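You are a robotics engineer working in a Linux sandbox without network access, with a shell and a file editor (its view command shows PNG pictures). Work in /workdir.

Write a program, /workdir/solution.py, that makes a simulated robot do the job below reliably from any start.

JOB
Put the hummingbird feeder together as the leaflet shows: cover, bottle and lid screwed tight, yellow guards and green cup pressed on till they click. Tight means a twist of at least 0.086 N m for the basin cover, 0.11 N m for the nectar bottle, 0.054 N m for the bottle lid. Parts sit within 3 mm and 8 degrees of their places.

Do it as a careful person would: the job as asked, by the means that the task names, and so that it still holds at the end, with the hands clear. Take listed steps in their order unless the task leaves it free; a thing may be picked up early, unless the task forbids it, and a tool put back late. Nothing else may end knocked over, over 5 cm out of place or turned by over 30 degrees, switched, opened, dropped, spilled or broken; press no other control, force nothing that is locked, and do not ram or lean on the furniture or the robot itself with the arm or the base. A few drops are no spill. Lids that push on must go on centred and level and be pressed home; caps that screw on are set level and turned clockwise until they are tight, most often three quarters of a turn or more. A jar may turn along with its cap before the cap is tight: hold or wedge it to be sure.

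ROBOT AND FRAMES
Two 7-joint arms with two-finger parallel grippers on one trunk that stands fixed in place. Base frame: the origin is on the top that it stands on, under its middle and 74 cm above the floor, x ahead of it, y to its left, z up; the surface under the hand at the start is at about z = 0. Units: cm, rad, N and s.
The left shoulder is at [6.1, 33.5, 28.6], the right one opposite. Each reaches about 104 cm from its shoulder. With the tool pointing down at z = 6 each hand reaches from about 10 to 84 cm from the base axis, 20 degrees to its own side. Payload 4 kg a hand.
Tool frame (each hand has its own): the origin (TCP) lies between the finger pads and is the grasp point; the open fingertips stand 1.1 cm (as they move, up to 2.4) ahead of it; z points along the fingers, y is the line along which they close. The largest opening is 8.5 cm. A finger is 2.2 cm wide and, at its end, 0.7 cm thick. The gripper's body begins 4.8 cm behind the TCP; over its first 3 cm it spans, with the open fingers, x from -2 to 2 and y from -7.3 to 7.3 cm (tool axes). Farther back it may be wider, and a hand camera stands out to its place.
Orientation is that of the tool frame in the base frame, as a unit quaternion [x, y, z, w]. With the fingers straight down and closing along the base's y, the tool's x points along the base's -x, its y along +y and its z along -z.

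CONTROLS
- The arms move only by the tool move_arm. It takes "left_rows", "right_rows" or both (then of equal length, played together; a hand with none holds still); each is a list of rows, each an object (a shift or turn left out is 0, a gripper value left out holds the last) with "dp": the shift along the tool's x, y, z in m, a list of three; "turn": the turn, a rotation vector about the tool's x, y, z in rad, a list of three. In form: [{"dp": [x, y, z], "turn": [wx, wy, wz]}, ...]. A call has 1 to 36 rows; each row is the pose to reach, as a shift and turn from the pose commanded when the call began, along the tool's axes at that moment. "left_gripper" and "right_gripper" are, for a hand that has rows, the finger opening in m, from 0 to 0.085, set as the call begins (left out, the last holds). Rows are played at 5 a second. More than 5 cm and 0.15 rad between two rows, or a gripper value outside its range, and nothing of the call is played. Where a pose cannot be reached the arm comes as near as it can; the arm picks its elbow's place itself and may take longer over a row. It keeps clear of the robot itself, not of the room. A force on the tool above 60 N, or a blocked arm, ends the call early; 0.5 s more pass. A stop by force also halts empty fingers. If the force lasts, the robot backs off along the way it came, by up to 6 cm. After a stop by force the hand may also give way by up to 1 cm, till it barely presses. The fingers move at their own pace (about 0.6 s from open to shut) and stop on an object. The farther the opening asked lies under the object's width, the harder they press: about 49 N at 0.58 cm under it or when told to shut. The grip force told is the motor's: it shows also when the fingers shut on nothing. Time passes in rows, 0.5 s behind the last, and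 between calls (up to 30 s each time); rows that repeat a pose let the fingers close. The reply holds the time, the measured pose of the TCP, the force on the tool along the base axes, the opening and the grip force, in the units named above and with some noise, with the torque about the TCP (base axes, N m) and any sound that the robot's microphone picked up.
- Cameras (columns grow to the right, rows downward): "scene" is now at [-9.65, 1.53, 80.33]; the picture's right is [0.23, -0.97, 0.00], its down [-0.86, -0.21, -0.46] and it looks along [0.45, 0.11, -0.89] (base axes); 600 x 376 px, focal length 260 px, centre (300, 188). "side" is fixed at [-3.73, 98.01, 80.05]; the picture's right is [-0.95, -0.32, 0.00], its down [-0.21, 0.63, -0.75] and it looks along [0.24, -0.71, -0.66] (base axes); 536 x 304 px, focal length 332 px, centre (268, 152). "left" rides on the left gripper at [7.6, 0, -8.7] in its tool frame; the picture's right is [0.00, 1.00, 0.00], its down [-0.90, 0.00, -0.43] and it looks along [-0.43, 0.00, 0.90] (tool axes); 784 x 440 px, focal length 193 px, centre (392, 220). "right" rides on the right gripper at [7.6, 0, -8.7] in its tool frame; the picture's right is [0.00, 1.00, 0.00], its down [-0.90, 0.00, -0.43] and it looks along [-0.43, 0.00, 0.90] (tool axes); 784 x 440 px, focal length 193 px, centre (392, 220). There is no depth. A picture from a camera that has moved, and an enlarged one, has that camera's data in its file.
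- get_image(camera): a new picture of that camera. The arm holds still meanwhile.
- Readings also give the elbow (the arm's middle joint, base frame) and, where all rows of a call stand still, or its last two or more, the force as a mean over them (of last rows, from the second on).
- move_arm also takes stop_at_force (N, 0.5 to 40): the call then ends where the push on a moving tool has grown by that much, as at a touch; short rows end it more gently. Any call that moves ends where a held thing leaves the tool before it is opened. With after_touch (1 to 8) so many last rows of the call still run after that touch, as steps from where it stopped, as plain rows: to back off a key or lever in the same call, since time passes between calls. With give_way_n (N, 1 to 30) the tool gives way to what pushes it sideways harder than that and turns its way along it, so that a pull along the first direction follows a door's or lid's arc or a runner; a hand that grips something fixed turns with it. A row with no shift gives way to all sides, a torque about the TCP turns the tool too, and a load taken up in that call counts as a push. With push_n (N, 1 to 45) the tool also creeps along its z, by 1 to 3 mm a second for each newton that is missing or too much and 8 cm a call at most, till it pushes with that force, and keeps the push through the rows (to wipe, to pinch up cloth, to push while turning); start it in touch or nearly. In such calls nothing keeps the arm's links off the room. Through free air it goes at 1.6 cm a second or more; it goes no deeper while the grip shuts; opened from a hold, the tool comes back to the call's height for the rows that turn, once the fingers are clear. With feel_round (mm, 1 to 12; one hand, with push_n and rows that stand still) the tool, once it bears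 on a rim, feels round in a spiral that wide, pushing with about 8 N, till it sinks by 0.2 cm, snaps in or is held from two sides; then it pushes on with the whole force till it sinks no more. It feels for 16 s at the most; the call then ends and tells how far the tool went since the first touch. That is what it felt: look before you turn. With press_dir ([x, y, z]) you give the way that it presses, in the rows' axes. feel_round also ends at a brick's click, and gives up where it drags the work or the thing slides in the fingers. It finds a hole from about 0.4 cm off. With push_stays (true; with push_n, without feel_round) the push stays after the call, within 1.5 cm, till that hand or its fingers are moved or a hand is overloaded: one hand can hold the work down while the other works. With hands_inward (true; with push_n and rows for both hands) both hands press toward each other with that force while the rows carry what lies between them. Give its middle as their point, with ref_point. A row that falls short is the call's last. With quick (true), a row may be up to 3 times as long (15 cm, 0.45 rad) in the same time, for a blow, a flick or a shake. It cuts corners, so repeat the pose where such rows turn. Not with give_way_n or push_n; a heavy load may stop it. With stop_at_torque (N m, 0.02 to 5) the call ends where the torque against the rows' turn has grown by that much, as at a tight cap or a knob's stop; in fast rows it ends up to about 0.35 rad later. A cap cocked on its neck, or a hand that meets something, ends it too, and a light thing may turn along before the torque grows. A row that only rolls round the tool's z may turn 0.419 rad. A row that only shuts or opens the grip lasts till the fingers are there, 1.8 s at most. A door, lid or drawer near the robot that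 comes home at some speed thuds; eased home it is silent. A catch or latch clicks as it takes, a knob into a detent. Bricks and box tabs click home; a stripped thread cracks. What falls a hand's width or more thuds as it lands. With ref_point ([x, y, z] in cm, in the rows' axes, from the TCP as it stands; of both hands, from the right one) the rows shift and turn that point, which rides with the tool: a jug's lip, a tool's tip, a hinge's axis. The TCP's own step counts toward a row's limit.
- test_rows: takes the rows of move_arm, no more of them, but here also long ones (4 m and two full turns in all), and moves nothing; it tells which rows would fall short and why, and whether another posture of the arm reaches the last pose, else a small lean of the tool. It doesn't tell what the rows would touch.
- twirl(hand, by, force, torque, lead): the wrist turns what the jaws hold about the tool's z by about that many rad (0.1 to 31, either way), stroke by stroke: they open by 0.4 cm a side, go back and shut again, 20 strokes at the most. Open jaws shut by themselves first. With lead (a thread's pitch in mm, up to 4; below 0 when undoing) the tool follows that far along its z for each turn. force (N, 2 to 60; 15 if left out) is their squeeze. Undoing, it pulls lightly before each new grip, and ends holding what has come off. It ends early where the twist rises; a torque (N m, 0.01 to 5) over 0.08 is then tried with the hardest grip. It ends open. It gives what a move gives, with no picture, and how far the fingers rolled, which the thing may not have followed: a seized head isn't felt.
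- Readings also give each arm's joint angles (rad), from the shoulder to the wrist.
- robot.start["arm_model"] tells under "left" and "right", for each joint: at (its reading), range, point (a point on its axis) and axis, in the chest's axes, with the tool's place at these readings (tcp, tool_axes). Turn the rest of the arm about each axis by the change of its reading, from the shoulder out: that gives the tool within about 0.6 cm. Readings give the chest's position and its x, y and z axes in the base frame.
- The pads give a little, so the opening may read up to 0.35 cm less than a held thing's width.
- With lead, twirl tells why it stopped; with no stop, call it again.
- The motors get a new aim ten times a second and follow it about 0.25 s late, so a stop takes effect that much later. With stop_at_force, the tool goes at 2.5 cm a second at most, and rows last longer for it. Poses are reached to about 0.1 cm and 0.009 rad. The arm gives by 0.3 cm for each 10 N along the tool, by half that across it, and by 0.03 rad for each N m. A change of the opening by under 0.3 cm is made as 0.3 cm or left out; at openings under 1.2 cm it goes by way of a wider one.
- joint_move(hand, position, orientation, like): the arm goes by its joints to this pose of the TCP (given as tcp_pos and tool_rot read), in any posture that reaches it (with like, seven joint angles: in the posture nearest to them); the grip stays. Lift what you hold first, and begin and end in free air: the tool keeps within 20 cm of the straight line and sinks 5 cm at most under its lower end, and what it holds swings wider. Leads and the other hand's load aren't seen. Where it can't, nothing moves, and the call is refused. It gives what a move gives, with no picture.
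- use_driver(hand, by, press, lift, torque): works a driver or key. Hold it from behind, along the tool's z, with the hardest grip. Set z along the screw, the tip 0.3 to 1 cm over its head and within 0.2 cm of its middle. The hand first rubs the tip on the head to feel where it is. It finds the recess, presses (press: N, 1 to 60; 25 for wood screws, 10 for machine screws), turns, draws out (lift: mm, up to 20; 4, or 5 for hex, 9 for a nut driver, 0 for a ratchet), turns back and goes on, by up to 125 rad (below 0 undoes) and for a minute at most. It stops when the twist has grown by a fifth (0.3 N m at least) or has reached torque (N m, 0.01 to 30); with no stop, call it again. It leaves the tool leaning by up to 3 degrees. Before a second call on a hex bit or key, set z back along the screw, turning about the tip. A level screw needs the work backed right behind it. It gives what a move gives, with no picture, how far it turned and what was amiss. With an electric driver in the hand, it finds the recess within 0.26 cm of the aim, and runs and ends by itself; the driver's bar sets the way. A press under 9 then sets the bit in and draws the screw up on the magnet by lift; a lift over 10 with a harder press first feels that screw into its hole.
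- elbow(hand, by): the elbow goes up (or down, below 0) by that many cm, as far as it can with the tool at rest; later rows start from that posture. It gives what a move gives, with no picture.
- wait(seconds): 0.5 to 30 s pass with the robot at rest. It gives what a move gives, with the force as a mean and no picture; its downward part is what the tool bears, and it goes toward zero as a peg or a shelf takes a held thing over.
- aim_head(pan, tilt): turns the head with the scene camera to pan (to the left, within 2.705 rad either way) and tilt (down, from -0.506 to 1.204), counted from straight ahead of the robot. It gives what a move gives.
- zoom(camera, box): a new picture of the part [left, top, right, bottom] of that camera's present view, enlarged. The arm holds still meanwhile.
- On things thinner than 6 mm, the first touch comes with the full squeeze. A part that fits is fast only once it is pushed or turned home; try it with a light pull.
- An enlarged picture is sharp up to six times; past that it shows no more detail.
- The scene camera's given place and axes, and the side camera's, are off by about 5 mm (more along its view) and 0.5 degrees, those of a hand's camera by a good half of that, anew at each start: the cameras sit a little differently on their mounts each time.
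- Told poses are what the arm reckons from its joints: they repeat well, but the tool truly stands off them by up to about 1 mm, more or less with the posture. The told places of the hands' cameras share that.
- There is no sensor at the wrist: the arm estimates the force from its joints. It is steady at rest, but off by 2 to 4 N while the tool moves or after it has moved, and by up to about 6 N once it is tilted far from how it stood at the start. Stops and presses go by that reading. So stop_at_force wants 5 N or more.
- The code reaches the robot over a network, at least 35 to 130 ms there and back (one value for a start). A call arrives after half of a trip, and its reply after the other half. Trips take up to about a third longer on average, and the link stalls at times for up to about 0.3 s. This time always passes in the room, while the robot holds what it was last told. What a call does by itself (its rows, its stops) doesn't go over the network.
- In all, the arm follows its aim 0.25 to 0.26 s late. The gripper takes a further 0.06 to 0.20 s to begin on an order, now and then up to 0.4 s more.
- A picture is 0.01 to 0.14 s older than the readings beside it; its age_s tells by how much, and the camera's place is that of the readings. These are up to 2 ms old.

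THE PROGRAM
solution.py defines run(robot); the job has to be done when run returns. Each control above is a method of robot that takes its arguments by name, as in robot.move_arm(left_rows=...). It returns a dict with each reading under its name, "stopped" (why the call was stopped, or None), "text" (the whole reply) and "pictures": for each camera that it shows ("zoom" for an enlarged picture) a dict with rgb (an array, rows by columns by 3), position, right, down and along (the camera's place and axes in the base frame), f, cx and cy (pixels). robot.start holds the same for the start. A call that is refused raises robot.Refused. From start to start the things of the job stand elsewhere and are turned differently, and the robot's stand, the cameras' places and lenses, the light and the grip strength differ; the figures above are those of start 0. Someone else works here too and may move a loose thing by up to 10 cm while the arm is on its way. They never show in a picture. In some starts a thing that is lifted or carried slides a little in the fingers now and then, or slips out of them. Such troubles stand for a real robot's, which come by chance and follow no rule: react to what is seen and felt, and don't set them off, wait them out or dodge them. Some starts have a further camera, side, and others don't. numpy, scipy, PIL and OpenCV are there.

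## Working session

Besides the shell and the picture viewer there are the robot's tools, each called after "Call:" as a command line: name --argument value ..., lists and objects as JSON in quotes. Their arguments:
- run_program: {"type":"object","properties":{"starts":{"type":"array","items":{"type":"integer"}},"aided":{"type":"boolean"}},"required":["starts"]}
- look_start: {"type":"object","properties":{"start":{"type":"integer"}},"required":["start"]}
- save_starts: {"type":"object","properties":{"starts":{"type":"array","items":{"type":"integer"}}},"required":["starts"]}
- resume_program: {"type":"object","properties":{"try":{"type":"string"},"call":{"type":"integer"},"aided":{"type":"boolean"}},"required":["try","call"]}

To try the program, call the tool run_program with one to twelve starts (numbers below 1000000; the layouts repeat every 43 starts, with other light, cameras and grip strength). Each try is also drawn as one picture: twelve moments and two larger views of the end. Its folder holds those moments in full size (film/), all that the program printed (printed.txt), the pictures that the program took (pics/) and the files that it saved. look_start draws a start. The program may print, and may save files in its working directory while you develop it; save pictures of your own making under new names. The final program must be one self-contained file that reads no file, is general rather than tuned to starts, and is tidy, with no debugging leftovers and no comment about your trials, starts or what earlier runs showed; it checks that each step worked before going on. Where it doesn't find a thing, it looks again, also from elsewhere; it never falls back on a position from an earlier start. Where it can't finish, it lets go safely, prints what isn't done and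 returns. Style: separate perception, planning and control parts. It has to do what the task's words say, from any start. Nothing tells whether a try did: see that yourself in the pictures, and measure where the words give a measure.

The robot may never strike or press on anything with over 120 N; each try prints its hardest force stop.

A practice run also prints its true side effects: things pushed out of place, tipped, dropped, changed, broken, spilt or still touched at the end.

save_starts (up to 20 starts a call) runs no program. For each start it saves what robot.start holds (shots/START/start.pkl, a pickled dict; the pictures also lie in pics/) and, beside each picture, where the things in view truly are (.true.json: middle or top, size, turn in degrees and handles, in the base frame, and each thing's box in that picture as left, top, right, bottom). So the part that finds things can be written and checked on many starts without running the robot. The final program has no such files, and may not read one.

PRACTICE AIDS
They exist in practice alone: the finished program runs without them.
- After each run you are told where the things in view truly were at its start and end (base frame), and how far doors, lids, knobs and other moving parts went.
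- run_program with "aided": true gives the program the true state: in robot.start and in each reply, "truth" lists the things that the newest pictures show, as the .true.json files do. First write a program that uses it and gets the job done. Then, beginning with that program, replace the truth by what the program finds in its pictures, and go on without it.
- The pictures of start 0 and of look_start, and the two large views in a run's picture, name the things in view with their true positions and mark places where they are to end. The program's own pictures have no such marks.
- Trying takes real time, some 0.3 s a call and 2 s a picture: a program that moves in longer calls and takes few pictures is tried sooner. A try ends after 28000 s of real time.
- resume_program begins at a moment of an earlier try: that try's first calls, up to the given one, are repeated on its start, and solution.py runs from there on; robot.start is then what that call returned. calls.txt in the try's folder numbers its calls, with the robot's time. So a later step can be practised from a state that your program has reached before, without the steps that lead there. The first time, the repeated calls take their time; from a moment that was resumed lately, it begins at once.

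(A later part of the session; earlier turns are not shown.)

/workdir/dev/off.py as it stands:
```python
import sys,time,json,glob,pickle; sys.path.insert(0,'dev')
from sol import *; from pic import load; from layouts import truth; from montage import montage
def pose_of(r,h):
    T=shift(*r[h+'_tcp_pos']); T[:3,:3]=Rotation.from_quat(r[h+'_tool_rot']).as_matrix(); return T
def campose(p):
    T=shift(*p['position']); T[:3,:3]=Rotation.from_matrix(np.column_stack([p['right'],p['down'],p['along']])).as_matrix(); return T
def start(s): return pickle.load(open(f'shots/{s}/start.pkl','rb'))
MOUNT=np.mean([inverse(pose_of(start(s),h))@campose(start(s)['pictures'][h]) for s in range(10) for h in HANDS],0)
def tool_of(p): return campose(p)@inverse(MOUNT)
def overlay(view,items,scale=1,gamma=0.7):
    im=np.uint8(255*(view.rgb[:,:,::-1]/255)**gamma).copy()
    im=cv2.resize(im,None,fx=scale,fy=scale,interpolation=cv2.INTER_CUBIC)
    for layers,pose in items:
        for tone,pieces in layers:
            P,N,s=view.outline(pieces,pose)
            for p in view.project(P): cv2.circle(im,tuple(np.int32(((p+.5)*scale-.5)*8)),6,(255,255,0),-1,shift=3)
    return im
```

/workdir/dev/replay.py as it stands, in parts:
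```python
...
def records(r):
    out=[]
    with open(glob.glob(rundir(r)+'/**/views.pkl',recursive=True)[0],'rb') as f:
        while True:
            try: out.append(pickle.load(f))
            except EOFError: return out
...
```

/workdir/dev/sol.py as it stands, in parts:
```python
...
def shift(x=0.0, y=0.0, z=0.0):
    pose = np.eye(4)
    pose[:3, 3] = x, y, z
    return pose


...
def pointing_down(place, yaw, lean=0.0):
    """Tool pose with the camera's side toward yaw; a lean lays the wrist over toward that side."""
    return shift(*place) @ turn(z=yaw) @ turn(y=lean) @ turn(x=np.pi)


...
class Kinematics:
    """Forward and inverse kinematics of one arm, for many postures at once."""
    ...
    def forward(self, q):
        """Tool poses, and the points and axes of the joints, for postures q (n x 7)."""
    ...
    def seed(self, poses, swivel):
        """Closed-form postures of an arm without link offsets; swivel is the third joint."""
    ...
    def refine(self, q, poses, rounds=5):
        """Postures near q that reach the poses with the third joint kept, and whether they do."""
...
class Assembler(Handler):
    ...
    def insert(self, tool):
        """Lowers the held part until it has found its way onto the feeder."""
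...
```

```bash
cd /workdir && cat > /tmp/a.py <<'E'
import sys; sys.path.insert(0,'dev')
from replay import *
np.set_printoptions(precision=2,suppress=True,linewidth=200)
st=start(0); k=Kinematics(st['arm_model']['left'],shift(*st['chest position']))
for d in records(45):
    if d['n'] in (52,61,68,71): q=d['arms']['left'][1]; print(d['n'],q,k.forward(q)[1][0,3])
for R in (30,40,50,60):
  for z in (6.5,17):
    T=pointing_down(k.shoulder*(1,1,0)+(R,0,z),-2.0); q,ok=k.refine(k.seed(T[None],0.),T[None]); q=q[0]; e0=k.forward(q)[1][0,3]; out=[]
    for i in range(90):
        tools,points,axes=k.forward(q); J=np.concatenate([np.cross(axes,tools[:,None,:3,3]-points)/100,axes],2)[0].T
        q=q+np.linalg.pinv(J)@np.array([0,0,0,0,0,-0.05])
        if i in (29,59,89): out.append('q3 %.2f q7 %.2f elbow %s'%(q[2],q[6],k.forward(q)[1][0,3]-e0))
    print(R,z,out)
E
python3 /tmp/a.py
```

```text
52 [ 0.73  0.45  0.04  2.14 -0.04  0.56 -2.24] [19.98 21.14 66.46]
61 [-0.23  0.72 -1.04  2.29  1.06  0.74  1.33] [32.44 40.13 60.55]
68 [ 0.27  0.47 -0.27  2.3   0.31  0.4   0.28] [24.29 28.48 66.21]
71 [ 0.19  0.35 -0.36  2.25  0.22  0.57  0.36] [20.03 30.84 68.2 ]
30 6.5 ['q3 -0.41 q7 3.03 elbow [ 0.17  6.13 -0.68]', 'q3 -0.83 q7 4.12 elbow [ 0.89 13.69 -3.26]', 'q3 -1.18 q7 5.35 elbow [ 2.57 21.81 -8.99]']
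30 17 ['q3 -0.24 q7 3.43 elbow [ 0.04  1.62 -0.06]', 'q3 -0.50 q7 4.84 elbow [ 0.16  3.71 -0.25]', 'q3 -0.84 q7 6.19 elbow [ 0.54  7.21 -0.83]']
40 6.5 ['q3 -0.42 q7 3.11 elbow [ 0.18  7.12 -0.98]', 'q3 -0.82 q7 4.27 elbow [ 0.89 14.88 -4.23]', 'q3 -1.15 q7 5.54 elbow [  2.23  21.87 -10.12]']
40 17 ['q3 -0.36 q7 3.33 elbow [ 0.17  4.38 -0.38]', 'q3 -0.75 q7 4.61 elbow [ 0.86  9.95 -1.81]', 'q3 -1.15 q7 5.83 elbow [ 2.77 17.41 -5.75]']
50 6.5 ['q3 -0.40 q7 3.18 elbow [ 0.18  7.24 -1.16]', 'q3 -0.78 q7 4.42 elbow [ 0.79 14.27 -4.57]', 'q3 -1.09 q7 5.73 elbow [ 1.77 19.82 -9.8 ]']
50 17 ['q3 -0.38 q7 3.30 elbow [ 0.27  5.66 -0.73]', 'q3 -0.77 q7 4.58 elbow [ 1.19 11.75 -3.07]', 'q3 -1.12 q7 5.87 elbow [ 2.94 17.63 -7.52]']
60 6.5 ['q3 -0.37 q7 3.28 elbow [ 0.14  5.98 -1.05]', 'q3 -0.70 q7 4.60 elbow [ 0.56 11.28 -3.77]', 'q3 -0.98 q7 5.96 elbow [ 1.15 15.2  -7.48]']
60 17 ['q3 -0.35 q7 3.34 elbow [ 0.24  4.9  -0.77]', 'q3 -0.68 q7 4.69 elbow [ 0.92  9.46 -2.81]', 'q3 -0.98 q7 6.06 elbow [ 1.94 13.17 -5.86]']
```

```bash
cd /workdir && wc -l src/*.py && cat src/10_geometry.py src/20_parts.py
```

```text
   90 src/10_geometry.py
  231 src/20_parts.py
  303 src/30_vision.py
  165 src/35_scene.py
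   97 src/40_kin.py
  389 src/45_planner.py
  174 src/50_control.py
  212 src/55_handler.py
  208 src/60_job.py
 1869 total
"""Assembles the hummingbird feeder in the order of its leaflet.

Units are cm, rad and N. A pose is a 4 x 4 matrix in the robot's base frame.
A part's own frame has its origin in the middle of its underside and z along its axis.
"""
from copy import copy
from dataclasses import dataclass

import cv2
import numpy as np
from scipy.spatial import ConvexHull
from scipy.spatial.transform import Rotation

HANDS = ("left", "right")
UP = np.array([0.0, 0.0, 1.0])


# ======================================================================================
# Geometry
# ======================================================================================

def norm(v):
    return np.linalg.norm(v, axis=-1)


def unit(v):
    v = np.asarray(v, float)
    return v / np.maximum(norm(v)[..., None], 1e-12)


def wrap(angle, period=2 * np.pi):
    return (angle + period / 2) % period - period / 2


def heading(angle):
    return np.array([np.cos(angle), np.sin(angle), 0.0])


def azimuth(v):
    return np.arctan2(v[..., 1], v[..., 0])


def shift(x=0.0, y=0.0, z=0.0):
    pose = np.eye(4)
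    pose[:3, 3] = x, y, z
    return pose


def turn(x=0.0, y=0.0, z=0.0):
    """A pure rotation, given as a rotation vector."""
    pose = np.eye(4)
    pose[:3, :3] = Rotation.from_rotvec([x, y, z]).as_matrix()
    return pose


def inverse(pose):
    return np.linalg.inv(pose)


def apply(pose, points):
    """Points moved by a pose, or by each of a stack of poses."""
    return points @ np.swapaxes(pose[..., :3, :3], -1, -2) + pose[..., None, :3, 3]


def rotation_vector(pose):
    return Rotation.from_matrix(pose[..., :3, :3]).as_rotvec()


def tilt_of(pose):
    return np.arccos(np.clip(pose[2, 2], -1, 1))


def yaw_of(pose):
    return azimuth(pose[:3, 0])


def standing(place, yaw=0.0, z=0.0):
    return shift(place[0], place[1], z) @ turn(z=yaw)


def pointing_down(place, yaw, lean=0.0):
    """Tool pose with the camera's side toward yaw; a lean lays the wrist over toward that side."""
    return shift(*place) @ turn(z=yaw) @ turn(y=lean) @ turn(x=np.pi)


def segment_distance(points, a, b):
    along = np.clip((points - a) @ (b - a) / max((b - a) @ (b - a), 1e-9), 0, 1)
    return norm(points - a - along[..., None] * (b - a))


# ======================================================================================
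# What the parts and the gripper look like
# ======================================================================================

def lathe(*profile, at=(0.0, 0.0, 0.0), sides=64):
    """Corner points of a convex solid of revolution with the given (radius, height) profile."""
    around = np.array([heading(a) for a in np.arange(sides) * 2 * np.pi / sides])
    return np.vstack([radius * around + height * UP for radius, height in profile]) + at


def box(xs, ys, zs):
    return np.array([(x, y, z) for x in xs for y in ys for z in zs], float)


def repeated(piece, times):
    return [apply(turn(z=2 * np.pi * i / times), piece) for i in range(times)]


def hoop(inner, outer, bottom, top, sides=40):
    """A ring as convex segments."""
    return repeated(np.array([r * heading(a) + z * UP for r in (inner, outer) for z in (bottom, top)
                              for a in (0, 2 * np.pi / sides)]), sides)


@dataclass(eq=False)
class Kind:
    """A kind of part.

    layers: (tone, convex pieces) whose outlines show in that tone of a picture.
    solids: (inner radius, outer radius, bottom, top) of rings that enclose it.
    blob: its most telling spot: (height on the axis, radii that have the first layer's tone,
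        radii that lack it).
    grip: (radius, height, width, lowest fingertip height) of the place where it is held upright.
    seat: the height of its underside in the finished feeder.
    period: the turn after which it looks the same, 0 if it is round.
    rests: the (tilt, height of the origin) in which it may lie on the table.
    """
    name: str
    layers: list
    solids: list
    blob: tuple
    grip: tuple = ()
    seat: float = 0.0
    period: float = 0.0
    rests: tuple = ((0.0, 0.0),)
    count: int = 1

    @property
    def radius(self):
        return max(solid[1] for solid in self.solids)

    @property
    def height(self):
        return max(solid[3] for solid in self.solids)

    @property
    def pieces(self):
        return [piece for _, pieces in self.layers for piece in pieces]

    @property
    def hulls(self):
        """Convex pieces that enclose it."""
        return [piece for inner, outer, bottom, top in self.solids
                for piece in (hoop(inner, outer, bottom, top) if inner else [lathe((outer, bottom), (outer, top))])]

    @property
    def surface(self):
        """Points all over its outside."""
        return np.vstack([lathe(*[(outer, z) for z in np.linspace(bottom, top, 2 + int((top - bottom) / 3))],
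                                sides=6 + int(2 * outer)) for _, outer, bottom, top in self.solids])


PORT_RADIUS, PORT_TIP, NECK_TIP, RIDGE_TOP = 4.4, 2.85, 2.9, 1.3
FLANGE = lathe((6.2, 1.5), (6.2, 1.6))
PORT = lathe((0.32, 1.2), (0.32, 2.68), (0.2, 2.82), at=(PORT_RADIUS, 0, 0), sides=16)

BASIN = Kind(
    "feeder basin",
    [("red", [lathe((4.2, 0), (5.25, 1.5), (5.25, 3.4)), FLANGE]), ("gleam", hoop(4.95, 5.25, 3.4, 3.4))],
    [(0, 6.2, 0, 1.6), (4.9, 5.3, 0, 3.4)], (1.7, (0, 5), (7, 8)), grip=(5.1, 2.7, 0.35, 1.9))
RING = Kind(
    "perch ring",
    [("red", hoop(8.1, 8.7, 0, 1) + hoop(5.7, 6.16, 0, 1)),
     ("red", repeated(box((6.2, 8.1), (-0.33, 0.33), (0.3, 0.7)), 4))],
    [(8.1, 8.7, 0, 1), (5.7, 6.2, 0, 1)], (0.5, (8, 8.8), (9.6, 10.6)), grip=(8.38, 0.6, 0.7, 0.15),
    seat=1.6, period=np.pi / 2)
COVER = Kind(
    "basin cover",
    [("red", [lathe((6.15, 0), (6.15, 1.05), (6.05, 1.15))]), ("dark", [lathe((0.87, NECK_TIP))]),
     ("shade", repeated(PORT, 4))],
    [(0, 6.15, 0, 1.2), (0, 1.3, 0, NECK_TIP)], (0.7, (1.5, 5.5), (6.8, 7.8)), grip=(0, 2.2, 2.6, 1.45),
    seat=2.58, period=np.pi / 2)
FLOWER = Kind(
    "port flower",
    [("white", [lathe((1.1, 0.75))] + repeated(lathe((0.52, 0.75), at=(0.96, 0, 0), sides=20), 6))],
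    [(0, 1.5, 0, 0.8)], (0.7, (0.5, 1.2), (1.9, 2.5)), grip=(0, 0.45, 2.72, 0.1),
    seat=3.8, period=np.pi / 3, count=4)
GUARD = Kind(
    "bee guard",
    [("yellow", [lathe((0.745, 0), (0.745, 1.08), (0.7, 1.17), (0.53, 1.35), (0.15, 1.4), sides=32)])],
    [(0, 0.75, 0, 1.4)], (0.7, (0, 0.55), (1.3, 1.9)), grip=(0, 0.6, 1.48, 0.25), seat=4.6, count=4)
SEAL = Kind(
    "seal ring",
    [("dark", hoop(1.365, 2, 0, 0.39, sides=32))],
    [(0, 2, 0, 0.4)], (0.2, (1.35, 2), (2.3, 2.7)), grip=(0, 0.2, 3.1, -0.4),
    seat=3.8, rests=((0.0, RIDGE_TOP), (0.0, 0.0)))
BLOCK = Kind(
    "drying block",
    [("wood", [box((-3, 3), (-2.5, 2.5), (0, 0.5)), box((-0.5, 0.5), (-2.5, 2.5), (0.5, RIDGE_TOP))])],
    [(0, 3.9, 0, 0.5), (0, 1, 0, RIDGE_TOP)], (0.5, (0, 2.8), (4.3, 5.3)), period=np.pi)
BOTTLE = Kind(
    "nectar bottle",
    [("red", [lathe((1.97, 0), (1.97, 1.55))]), ("pale", [lathe((1.87, 1.55), (2.55, 3.4), (2.55, 12.5))])],
    [(0, 2, 0, 1.5), (0, 2.6, 1.5, 12.5)], (0.8, (0, 1.1), (3, 3.8)), grip=(0, 11.5, 5.12, 10.2),
    seat=4.2, rests=((np.pi / 2, 2.6), (0.0, 0.0)))
LID = Kind(
    "bottle lid",
    [("red", [lathe((3, 0), (3, 1.16), (2.8, 1.27)), lathe((0.375, 1.4), (0.375, 2.4), sides=16)])],
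    [(0, 3, 0, 1.4), (0, 0.4, 0, 2.4)], (0.7, (0, 2.5), (3.7, 4.5)), grip=(0, 0.8, 5.93, 0.2), seat=15.8)
MOAT = Kind(
    "ant moat",
    [("green", [lathe((1.68, 0), (1.68, 1)), lathe((2.06, 1), (2.06, 1.3), (2.5, 3.6)),
                lathe((0.4, 3.6), (0.4, 4.7), (0.2, 6.5), sides=12)])],
    [(0, 2.5, 0, 3.6), (0, 1, 0, 6.6)], (2.2, (0, 1.7), (3.6, 4.4)), grip=(0, 3.3, 4.97, 2.1),
    seat=17.2, rests=((np.radians(81), 1.88), (0.0, 0.0)))
KINDS = (COVER, RING, BASIN, LID, BOTTLE, MOAT, BLOCK, SEAL, FLOWER, GUARD)

# The leaflet's frame lies in the middle of its foot line, with x toward its prop.
LEAFLET_HALF_WIDTH, LEAFLET_DEPTH = 21.0, 19.3
LEAFLET_RISE = np.array([13.4, 0.0, 26.5])
LEAFLET_FOOT = box((0, LEAFLET_DEPTH), (-LEAFLET_HALF_WIDTH, LEAFLET_HALF_WIDTH), (0,))
LEAFLET_FACE = np.vstack([LEAFLET_FOOT[:2], LEAFLET_FOOT[:2] + LEAFLET_RISE])


@dataclass(eq=False)
class Thing:
    kind: Kind
    pose: np.ndarray
    score: float = 1.0

    @property
    def place(self):
        return self.pose[:3, 3]

    @property
    def middle(self):
        return self.place + self.pose[:3, 2] * self.kind.height / 2

    @property
    def upright(self):
        return tilt_of(self.pose) < 0.3

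    @property
    def top(self):
        return apply(self.pose, self.kind.surface)[:, 2].max()

    def move_to(self, pose):
        """Takes on a new pose, in that one of its equal-looking turns which is nearest to the old."""
        if self.upright and tilt_of(pose) < 0.3:
            change = wrap(yaw_of(pose) - yaw_of(self.pose))
            kept = wrap(change, self.kind.period) if self.kind.period else 0.0
            pose = pose @ turn(z=kept - change)
        self.pose = pose

    def distance(self, points):
        local = apply(inverse(self.pose), points)
        radius, height = norm(local[..., :2]), local[..., 2]
        gaps = []
        for inner, outer, bottom, top in self.kind.solids:
            across = np.maximum(radius - outer, inner - radius if inner else -np.inf)
            along = np.maximum(bottom - height, height - top)
            gaps.append(np.hypot(np.maximum(across, 0), np.maximum(along, 0))
                        + np.minimum(np.maximum(across, along), 0))
        return np.min(gaps, axis=0)

    def floor_distance(self, places):
        """The distance from its footprint, seen from above."""
        inset = self.pose[:3, 2] * min(self.kind.radius, self.kind.height / 2) * 0.6
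        ends = self.place + inset, self.place + self.pose[:3, 2] * self.kind.height - inset
        return segment_distance(places[..., :2], ends[0][:2], ends[1][:2]) - self.kind.radius


PAD_HALF_WIDTH = 1.1
FULL_OPENING = 8.5


def tip_reach(opening):
    """How far the fingertips stand ahead of the TCP; the fingers swing on 5.715 cm links."""
    return 2.44 - 5.715 + np.sqrt(5.715 ** 2 - (opening / 2 - 0.55) ** 2)


def pad_linings(opening):
    """The dark rubber on the two pads, in the tool frame."""
    tip = tip_reach(opening)
    edge = [(PAD_HALF_WIDTH - 0.5 + 0.5 * np.cos(a), tip - 0.5 + 0.5 * np.sin(a)) for a in np.linspace(0, np.pi / 2, 5)]
    return repeated(np.array([(side * x, opening / 2 + y, z) for x, z in edge + [(PAD_HALF_WIDTH, tip - 3.75)]
                              for side in (-1, 1) for y in (0.03, 0.17)]), 2)


def gripper_pieces(opening):
    """All of the gripper that its own camera sees, in the tool frame."""
    tip, half, across = tip_reach(opening), opening / 2, (-PAD_HALF_WIDTH, PAD_HALF_WIDTH)
    pad = box(across, (half, half + 0.76), (tip - 3.75, tip))
    back = box(across, (half + 0.7, half + 1.35), (tip - 3.9, tip - 0.6))
    links = np.vstack([box((-1.5, 1.5), (half, half + 3.4), (tip - 3.8, tip - 5)), box((-2, 2), (0.6, 7.2), (-9.3,))])
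    return repeated(pad, 2) + repeated(back, 2) + repeated(links, 2) + [box((-2, 2), (-3.2, 3.2), (-9.3, -4.9))]


def capsule_piece(a, b, radius):
    ball = lathe(*[(radius * np.cos(up), radius * np.sin(up)) for up in np.radians([-80, -40, 0, 40, 80])], sides=10)
    return np.vstack([ball + a, ball + b])


def finger_spheres(opening):
    """Rows of (x, y, z, radius) in the tool frame that cover the two fingers."""
    tip, half = tip_reach(opening), opening / 2
    one = [(x, half + 0.36, tip - 0.36, 0.36) for x in (-0.74, 0, 0.74)]
    one += [(x, half + 0.68, tip - back, 0.68) for x in (-0.45, 0.45) for back in (1.2, 2.3, 3.4)]
    return np.vstack([one, np.multiply(one, (1, -1, 1, 1))])


def hand_spheres(opening):
    """Rows of (x, y, z, radius) in the tool frame that cover the gripper's body, camera and wrist."""
    tip, half = tip_reach(opening), opening / 2
    one = [(0, half + 1.9, tip - 5.4, 1.5), (0, 4.2 + half / 2.6, tip - 7.6, 1.7), (0, 5.4, tip - 9.8, 1.8),
           (0, 1.8, -7.4, 2.6), (6, 3, -15.3, 2.6)]
    middle = [(0, 0, -11.8, 4.1), (8, 0, -10.1, 2.2), (5, 0, -12, 1.5), (-4.4, 0, -10.3, 2.3),
              (0, 0, -17, 4.8), (0, 0, -23, 4.8)]
    return np.vstack([one, np.multiply(one, (1, -1, 1, 1)), middle])
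```

```bash
cd /workdir && cat src/30_vision.py
```

```text
# ======================================================================================
# Perception: finding parts and fitting their outlines in single pictures
# ======================================================================================

def excess(a, b):
    return (a - b) / (a + b + 16)


# For each tone: how it follows from red, green and blue, and the step that counts as an edge.
TONES = {
    "red": (lambda r, g, b: excess(r, g), 0.14),
    "yellow": (lambda r, g, b: excess(np.minimum(r, g), b), 0.14),
    "green": (lambda r, g, b: excess(g, np.maximum(r, b)), 0.07),
    "wood": (lambda r, g, b: excess(r, b), 0.08),
    "white": (lambda r, g, b: np.log(np.minimum(g, b) + 30), 0.12),
    "dark": (lambda r, g, b: -np.log(r + 30), 0.2),
    "pale": (lambda r, g, b: np.log(b + 30), 0.03),
    "gleam": (lambda r, g, b: np.log(r + 30), 0.06),
    "shade": (lambda r, g, b: np.log(r + 30), 0.04),
}
# Outlines that only the light draws: they help a fit but prove nothing. A shade may fall either way.
LIGHT_TONES = ("gleam", "shade")


class View:
    """A picture with its camera, and with the regions in which something is known to be in the way."""

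    def __init__(self, picture):
        self.rgb = cv2.GaussianBlur(np.float32(picture["rgb"]), (0, 0), 0.6)
        self.place = np.array(picture["position"], float)
        self.axes = np.column_stack([picture["right"], picture["down"], picture["along"]])
        self.focal = picture["f"]
        self.centre = np.array([picture["cx"], picture["cy"]]) - 0.5
        self.clear = np.ones(self.rgb.shape[:2], np.uint8)
        self.tones = {}

    def moved(self, pose):
        self.place, self.axes = pose[:3, :3] @ self.place + pose[:3, 3], pose[:3, :3] @ self.axes
        return self

    def without(self, things, margin=0.0):
        """The same view with some more things in the way."""
        other = copy(self)
        other.clear = self.clear.copy()
        for thing in things:
            other.hide(thing.kind.hulls, thing.pose, margin)
        return other

    def depth(self, points):
        return (points - self.place) @ self.axes[:, 2]

    def project(self, points):
        local = (points - self.place) @ self.axes
        return self.centre + self.focal * local[..., :2] / np.maximum(local[..., 2:], 1e-3)

    def pixel_size(self, point):
        return max(self.depth(point), 1.0) / self.focal

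    def sample(self, tone, pixels):
        if tone not in self.tones:
            self.tones[tone] = TONES[tone][0](*cv2.split(self.rgb))
        return self.read(self.tones[tone], pixels, cv2.INTER_LINEAR, cv2.BORDER_REPLICATE)

    def shows(self, pixels):
        return self.read(self.clear, pixels, cv2.INTER_NEAREST, cv2.BORDER_CONSTANT) > 0

    @staticmethod
    def read(image, pixels, interpolation, border):
        grid = np.float32(np.clip(pixels, -100, 1e4)).reshape(len(pixels), -1, 2)
        if not grid.size:
            return np.zeros(pixels.shape[:-1])
        return cv2.remap(image, grid, None, interpolation, borderMode=border).reshape(pixels.shape[:-1])

    def paint(self, mask, pieces, pose):
        """Fills the silhouettes of convex pieces into a mask and returns their corners in turn."""
        rims = []
        for piece in pieces:
            points = apply(pose, piece)
            points = points[self.depth(points) > 0.5]
            if len(points) > 2:
                pixels = np.float32(self.project(points))
                order = cv2.convexHull(pixels, returnPoints=False)[:, 0]
                corners = pixels[order]
                if np.abs(corners).max() > 2 * max(mask.shape):
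                    frame = np.float32([(-1, -1), (1, -1), (1, 1), (-1, 1)]) * max(mask.shape)
                    corners = cv2.intersectConvexConvex(corners, frame)[1]
                if corners is not None:
                    cv2.fillConvexPoly(mask, np.int32(np.round(corners * 8)), 1, shift=3)
                rims.append(points[order])
        return rims

    def hide(self, pieces, pose=np.eye(4), margin=0.0):
        """Marks the pieces as being in the way, with a margin in rad around them."""
        mask = np.zeros_like(self.clear)
        self.paint(mask, pieces, pose)
        self.clear[cv2.dilate(mask, np.ones((1 + 2 * int(margin * self.focal),) * 2)) > 0] = 0

    def outline(self, pieces, pose, alike=()):
        """Points on the joint silhouette of the pieces, their outward normals in the picture, and the
        share of the silhouette that is in plain view. It has no edge where it meets pieces that look alike."""
        mask = np.zeros_like(self.clear)
        self.paint(mask, alike, pose)
        rims = self.paint(mask, pieces, pose)
        if not rims:
            return np.zeros((0, 3)), np.zeros((0, 2)), 0.0
        starts, ends = np.vstack(rims), np.vstack([np.roll(rim, -1, 0) for rim in rims])
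        sides = self.project(ends) - self.project(starts)
        run = np.append(0, np.cumsum(norm(sides)))
        count = int(np.clip(run[-1], 12, 110 + 8 * len(pieces)))
        side, part = np.divmod(np.interp((np.arange(count) + 0.5) / count * run[-1], run, np.arange(len(run))), 1)
        side = np.minimum(side.astype(int), len(sides) - 1)
        points = starts[side] + part[:, None] * (ends - starts)[side]
        normals = unit(sides[side, ::-1] * [1, -1])
        pixels = self.project(points)
        outer = self.read(mask, pixels + 1.6 * normals, cv2.INTER_NEAREST, cv2.BORDER_CONSTANT) == 0
        seen = outer & self.shows(pixels + 3 * normals) & self.shows(pixels - 3 * normals)
        return points[seen], normals[seen], seen.sum() / max(outer.sum(), 1)

    def steps(self, tone, pixels, normals, gap):
        """How sharply the tone falls along the normals, in units of the step that counts as an edge."""
        fall = self.sample(tone, pixels - gap * normals) - self.sample(tone, pixels + gap * normals)
        return (np.abs(fall) if tone == "shade" else fall) / TONES[tone][1]

    def edges(self, tone, points, normals, reach):
        """The offset in pixels to the best edge within reach of each point, and its strength."""
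        offsets = np.linspace(-reach, reach, 25)
        spacing = offsets[1] - offsets[0]
        pixels = self.project(points)[:, None] + offsets[:, None] * normals[:, None]
        steps = self.steps(tone, pixels, normals[:, None], max(1.4, spacing)) * self.shows(pixels)
        best = np.argmax(steps * (1 - 0.6 * (offsets / reach) ** 2), axis=1)
        strength = steps[np.arange(len(best)), best]
        near = np.abs(offsets - offsets[best, None]) <= max(2.5, 1.5 * spacing)
        weights = np.maximum(steps - 0.5 * strength[:, None], 1e-6) * near
        return weights @ offsets / weights.sum(axis=1), strength


@dataclass
class Fit:
    """A fitted pose; for each layer, the share of its outline in view and of that on an edge."""
    pose: np.ndarray
    seen: np.ndarray
    support: np.ndarray


def fit_outline(view, layers, pose, frame, spread, reach):
    """Moves a model until its outlines lie on the picture's edges.

    spread: how far it is expected to be off, along and about the frame's axes; 0 holds it fast.
    reach: how far from the outline an edge is sought at first.
    """
    free = np.flatnonzero(spread)
    prior = np.diag(1 / np.asarray(spread, float)[free] ** 2)
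    pixel = view.pixel_size(frame[:3, 3])
    fine = max(2.5, 0.13 / pixel)
    nudges = [frame @ shift(*d[:3]) @ turn(*d[3:]) @ inverse(frame) for d in 1e-3 * np.eye(6)[free]]
    change, result = np.zeros(6), pose
    for span in [*np.geomspace(max(reach / pixel, fine), fine, 4), fine]:
        slopes, misses, weights, seen, support = [], [], [], [], []
        for tone, pieces in layers:
            alike = [piece for same, others in layers if same == tone and others is not pieces for piece in others]
            points, normals, share = view.outline(pieces, result, alike)
            seen.append(share)
            if not len(points):
                support.append(0.0)
                continue
            offsets, strength = view.edges(tone, points, normals, span)
            support.append(np.mean((strength > 1) & (np.abs(offsets) < 0.65 * fine)))
            moves = [view.project(apply(nudge, points)) - view.project(points) for nudge in nudges]
            slopes.append(1e3 * np.einsum("kni,ni->nk", moves, normals))
            misses.append(offsets)
            weights.append(np.clip(strength - 0.5, 0, 1.5) * min(1.0, 12 * share / len(points)))
        if not slopes:
            break
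        slopes, misses, weights = np.vstack(slopes), np.hstack(misses), np.hstack(weights)
        step = np.zeros(len(free))
        for scale in span * np.array([1.0, 0.5, 0.3, 0.25]):
            trust = weights / (1 + ((misses - slopes @ step) / scale) ** 2) ** 2 / (0.3 * span) ** 2
            step = np.linalg.solve(slopes.T * trust @ slopes + prior, slopes.T * trust @ misses - prior @ change[free])
        change[free] += step
        result = frame @ shift(*change[:3]) @ turn(*change[3:]) @ inverse(frame) @ pose
    return Fit(result, np.array(seen), np.array(support))


def outline_match(view, layers, pose, gap):
    """A quick, tolerant measure of how well the outlines lie on edges."""
    total = 0.0
    for tone, pieces in layers:
        points, normals, _ = view.outline(pieces, pose)
        if len(points):
            steps = view.steps(tone, view.project(points), normals, max(1.5, gap / view.pixel_size(points[0])))
            total += np.tanh(steps / 3).sum() / max(len(points), 10)
    return total


def spot_blobs(view, kind, height, middle, radius):
    """Likely places of a kind's blob on the level at that height, best first."""
    _, inner, outer = kind.blob
    tone = kind.layers[0][0]
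    cell = float(np.clip(outer[0] / 10, 0.2, 0.4))
    cells = np.arange(-radius - outer[1], radius + outer[1], cell)
    level = np.stack([*np.meshgrid(cells + middle[0], cells + middle[1]), np.full((len(cells),) * 2, height)], -1)
    pixels = view.project(level)
    shown = np.float32(view.shows(pixels) & (view.depth(level) > 1))
    values = np.float32(view.sample(tone, pixels)) * shown
    span = np.arange(-np.ceil(outer[1] / cell), np.ceil(outer[1] / cell) + 1) * cell
    distance = np.hypot(*np.meshgrid(span, span))
    means, valid = [], norm(level[..., :2] - middle[:2]) <= radius
    for low, high in (inner, outer):
        kernel = np.float32((distance >= low) & (distance <= high))
        share = cv2.filter2D(shown, -1, kernel / kernel.sum())
        means.append(cv2.filter2D(values, -1, kernel / kernel.sum()) / np.maximum(share, 0.05))
        valid &= share > 0.2
    response = np.float32((means[0] - means[1]) * valid)
    peaks = (response > 0.7 * TONES[tone][1]) & (response >= cv2.dilate(response, np.ones((9, 9))))
    return level[peaks][np.argsort(-response[peaks])]


def fit_resting(view, kind, pose, reach, rise=0.0):
    """Fits a part that rests on a level surface; its score tells how well the picture bears it out."""
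    turns = 0.3 if kind.period or tilt_of(pose) > 0.3 else 0.0
    frame = shift(*Thing(kind, pose).middle)
    fit = fit_outline(view, kind.layers, pose, frame, (5, 5, rise, 0, 0, turns), reach)
    telling = [i for i, (tone, _) in enumerate(kind.layers) if tone not in LIGHT_TONES]
    score = np.mean((fit.support * np.minimum(1, fit.seen / 0.5))[telling])
    return Thing(kind, fit.pose, float(score))


def fit_held(view, kind, tool, grasp, opening):
    """Fits a part between the fingers; grasp is the tool's pose in the part's frame, as far as known."""
    layers, pose = kind.layers, tool @ inverse(grasp)
    if kind is SEAL:
        squeeze = inverse(pose) @ tool @ np.diag([1, opening / (2 * kind.radius), 1, 1]) @ inverse(tool) @ pose
        layers = [(tone, [apply(squeeze, piece) for piece in pieces]) for tone, pieces in layers]
    size = max(kind.radius, kind.height / 2)
    spread = (0.3, 0.04, 0.06, 0.003 * size, 0.008 * size, 0.02 * bool(kind.period))
    fit = fit_outline(view, layers, pose, tool @ shift(z=tip_reach(opening) - 0.6), spread, 0.5)
    return Thing(kind, fit.pose, float(fit.support[0] * min(1, fit.seen[0] / 0.25)))


def fit_pads(view, tool, opening):
    """How far the fingers show off the tool's pose, in the tool frame; None if they don't show clearly."""
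    pose = tool
    for reach in (0.8, 0.3):
        fit = fit_outline(view, [("dark", pad_linings(opening))], pose, tool, (0.5, 0.5, 0.5, 0, 0, 0.005), reach)
        pose = fit.pose
    return inverse(tool) @ pose if fit.support[0] > 0.8 else None


def fit_any_turn(view, kind, spot, tilt, height):
    """Fits a resting part that has its blob near the spot and may be turned any way."""
    lying = tilt > 0.3
    if kind.period and not lying:
        pose = standing(spot, 0, height)
        spot = fit_outline(view, kind.layers[:1], pose, pose, (5, 5, 0, 0, 0, 0), 0.8).pose[:3, 3]
    yaws = np.arange(0, 2 * np.pi, 0.2) if lying else np.arange(0, max(kind.period, 0.01), 0.07)
    poses = [standing(spot, yaw, height) @ shift(x=-kind.blob[0] * np.sin(tilt)) @ turn(y=tilt) for yaw in yaws]
    layers = kind.layers if lying else kind.layers[1:] or kind.layers
    matches = [outline_match(view, layers, pose, 0.5 if lying else 0.15) for pose in poses]
    fits = [fit_resting(view, kind, poses[i], 0.8 if lying or not kind.period else 0.35)
            for i in np.argsort(matches)[-3 if lying else -1:]]
    return max(fits, key=lambda thing: thing.score)


def detect(view, kind, middle, radius, allowed):
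    """Parts of a kind that may rest within a circle, at spots that are allowed, best first."""
    found = []
    for tilt, height in kind.rests:
        spots = spot_blobs(view, kind, height + kind.blob[0] * np.cos(tilt), middle, radius)
        for spot in spots[allowed(spots)][:2 * kind.count + 2]:
            found.append(fit_any_turn(view, kind, spot, tilt, height))
    return sorted(found, key=lambda thing: -thing.score)


def find_leaflet(view, reach):
    """The pose of the leaflet: a light, printed rectangle that leans back from the table."""
    along, margin = np.linspace(0.06, 0.94, 9), 0.035
    rim = [[(t, 0 + d) for t in along] + [(t, 1 - d) for t in along] + [(0 + d, t) for t in along]
           + [(1 - d, t) for t in along] for d in (margin, -margin)]
    sheet = [(u, v) for u in along for v in along]
    corner, across = LEAFLET_FACE[0], LEAFLET_FACE[1] - LEAFLET_FACE[0]
    inside, outside, sheet = (corner + np.array(uv) @ [across, LEAFLET_RISE] for uv in (*rim, sheet))
    cells = np.arange(-reach, reach, 1.5)
    places = np.stack([*np.meshgrid(cells, cells), np.zeros((len(cells),) * 2)], -1).reshape(-1, 3)
    places = places[(norm(places) < reach) & view.shows(view.project(places))]
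    candidates = []
    for yaw in np.arange(0, 2 * np.pi, np.pi / 36):
        facing = places[unit(places - view.place)[:, :2] @ heading(yaw)[:2] > 0.1]
        if len(facing):
            pixels = [view.project(facing[:, None] + apply(turn(z=yaw), probe)) for probe in (inside, outside)]
            fall = np.tanh(4 * (view.sample("white", pixels[0]) - view.sample("white", pixels[1])))
            match = (fall * view.shows(pixels[0]) * view.shows(pixels[1])).mean(axis=1)
            candidates += [(match[i], standing(facing[i], yaw)) for i in np.argsort(match)[-8:]]
    best, best_match = None, 0.3
    for match, pose in candidates:
        pixels = view.project(apply(pose, sheet))
        red = view.sample("red", pixels)
        if match > best_match and 0.03 < np.mean(red > np.median(red) + 0.15) < 0.4:
            best, best_match = pose, match
    if best is None:
        return None
    return fit_outline(view, [("white", [LEAFLET_FACE])], best, best, (2, 2, 0, 0, 0, 0.1), 1.5).pose
```

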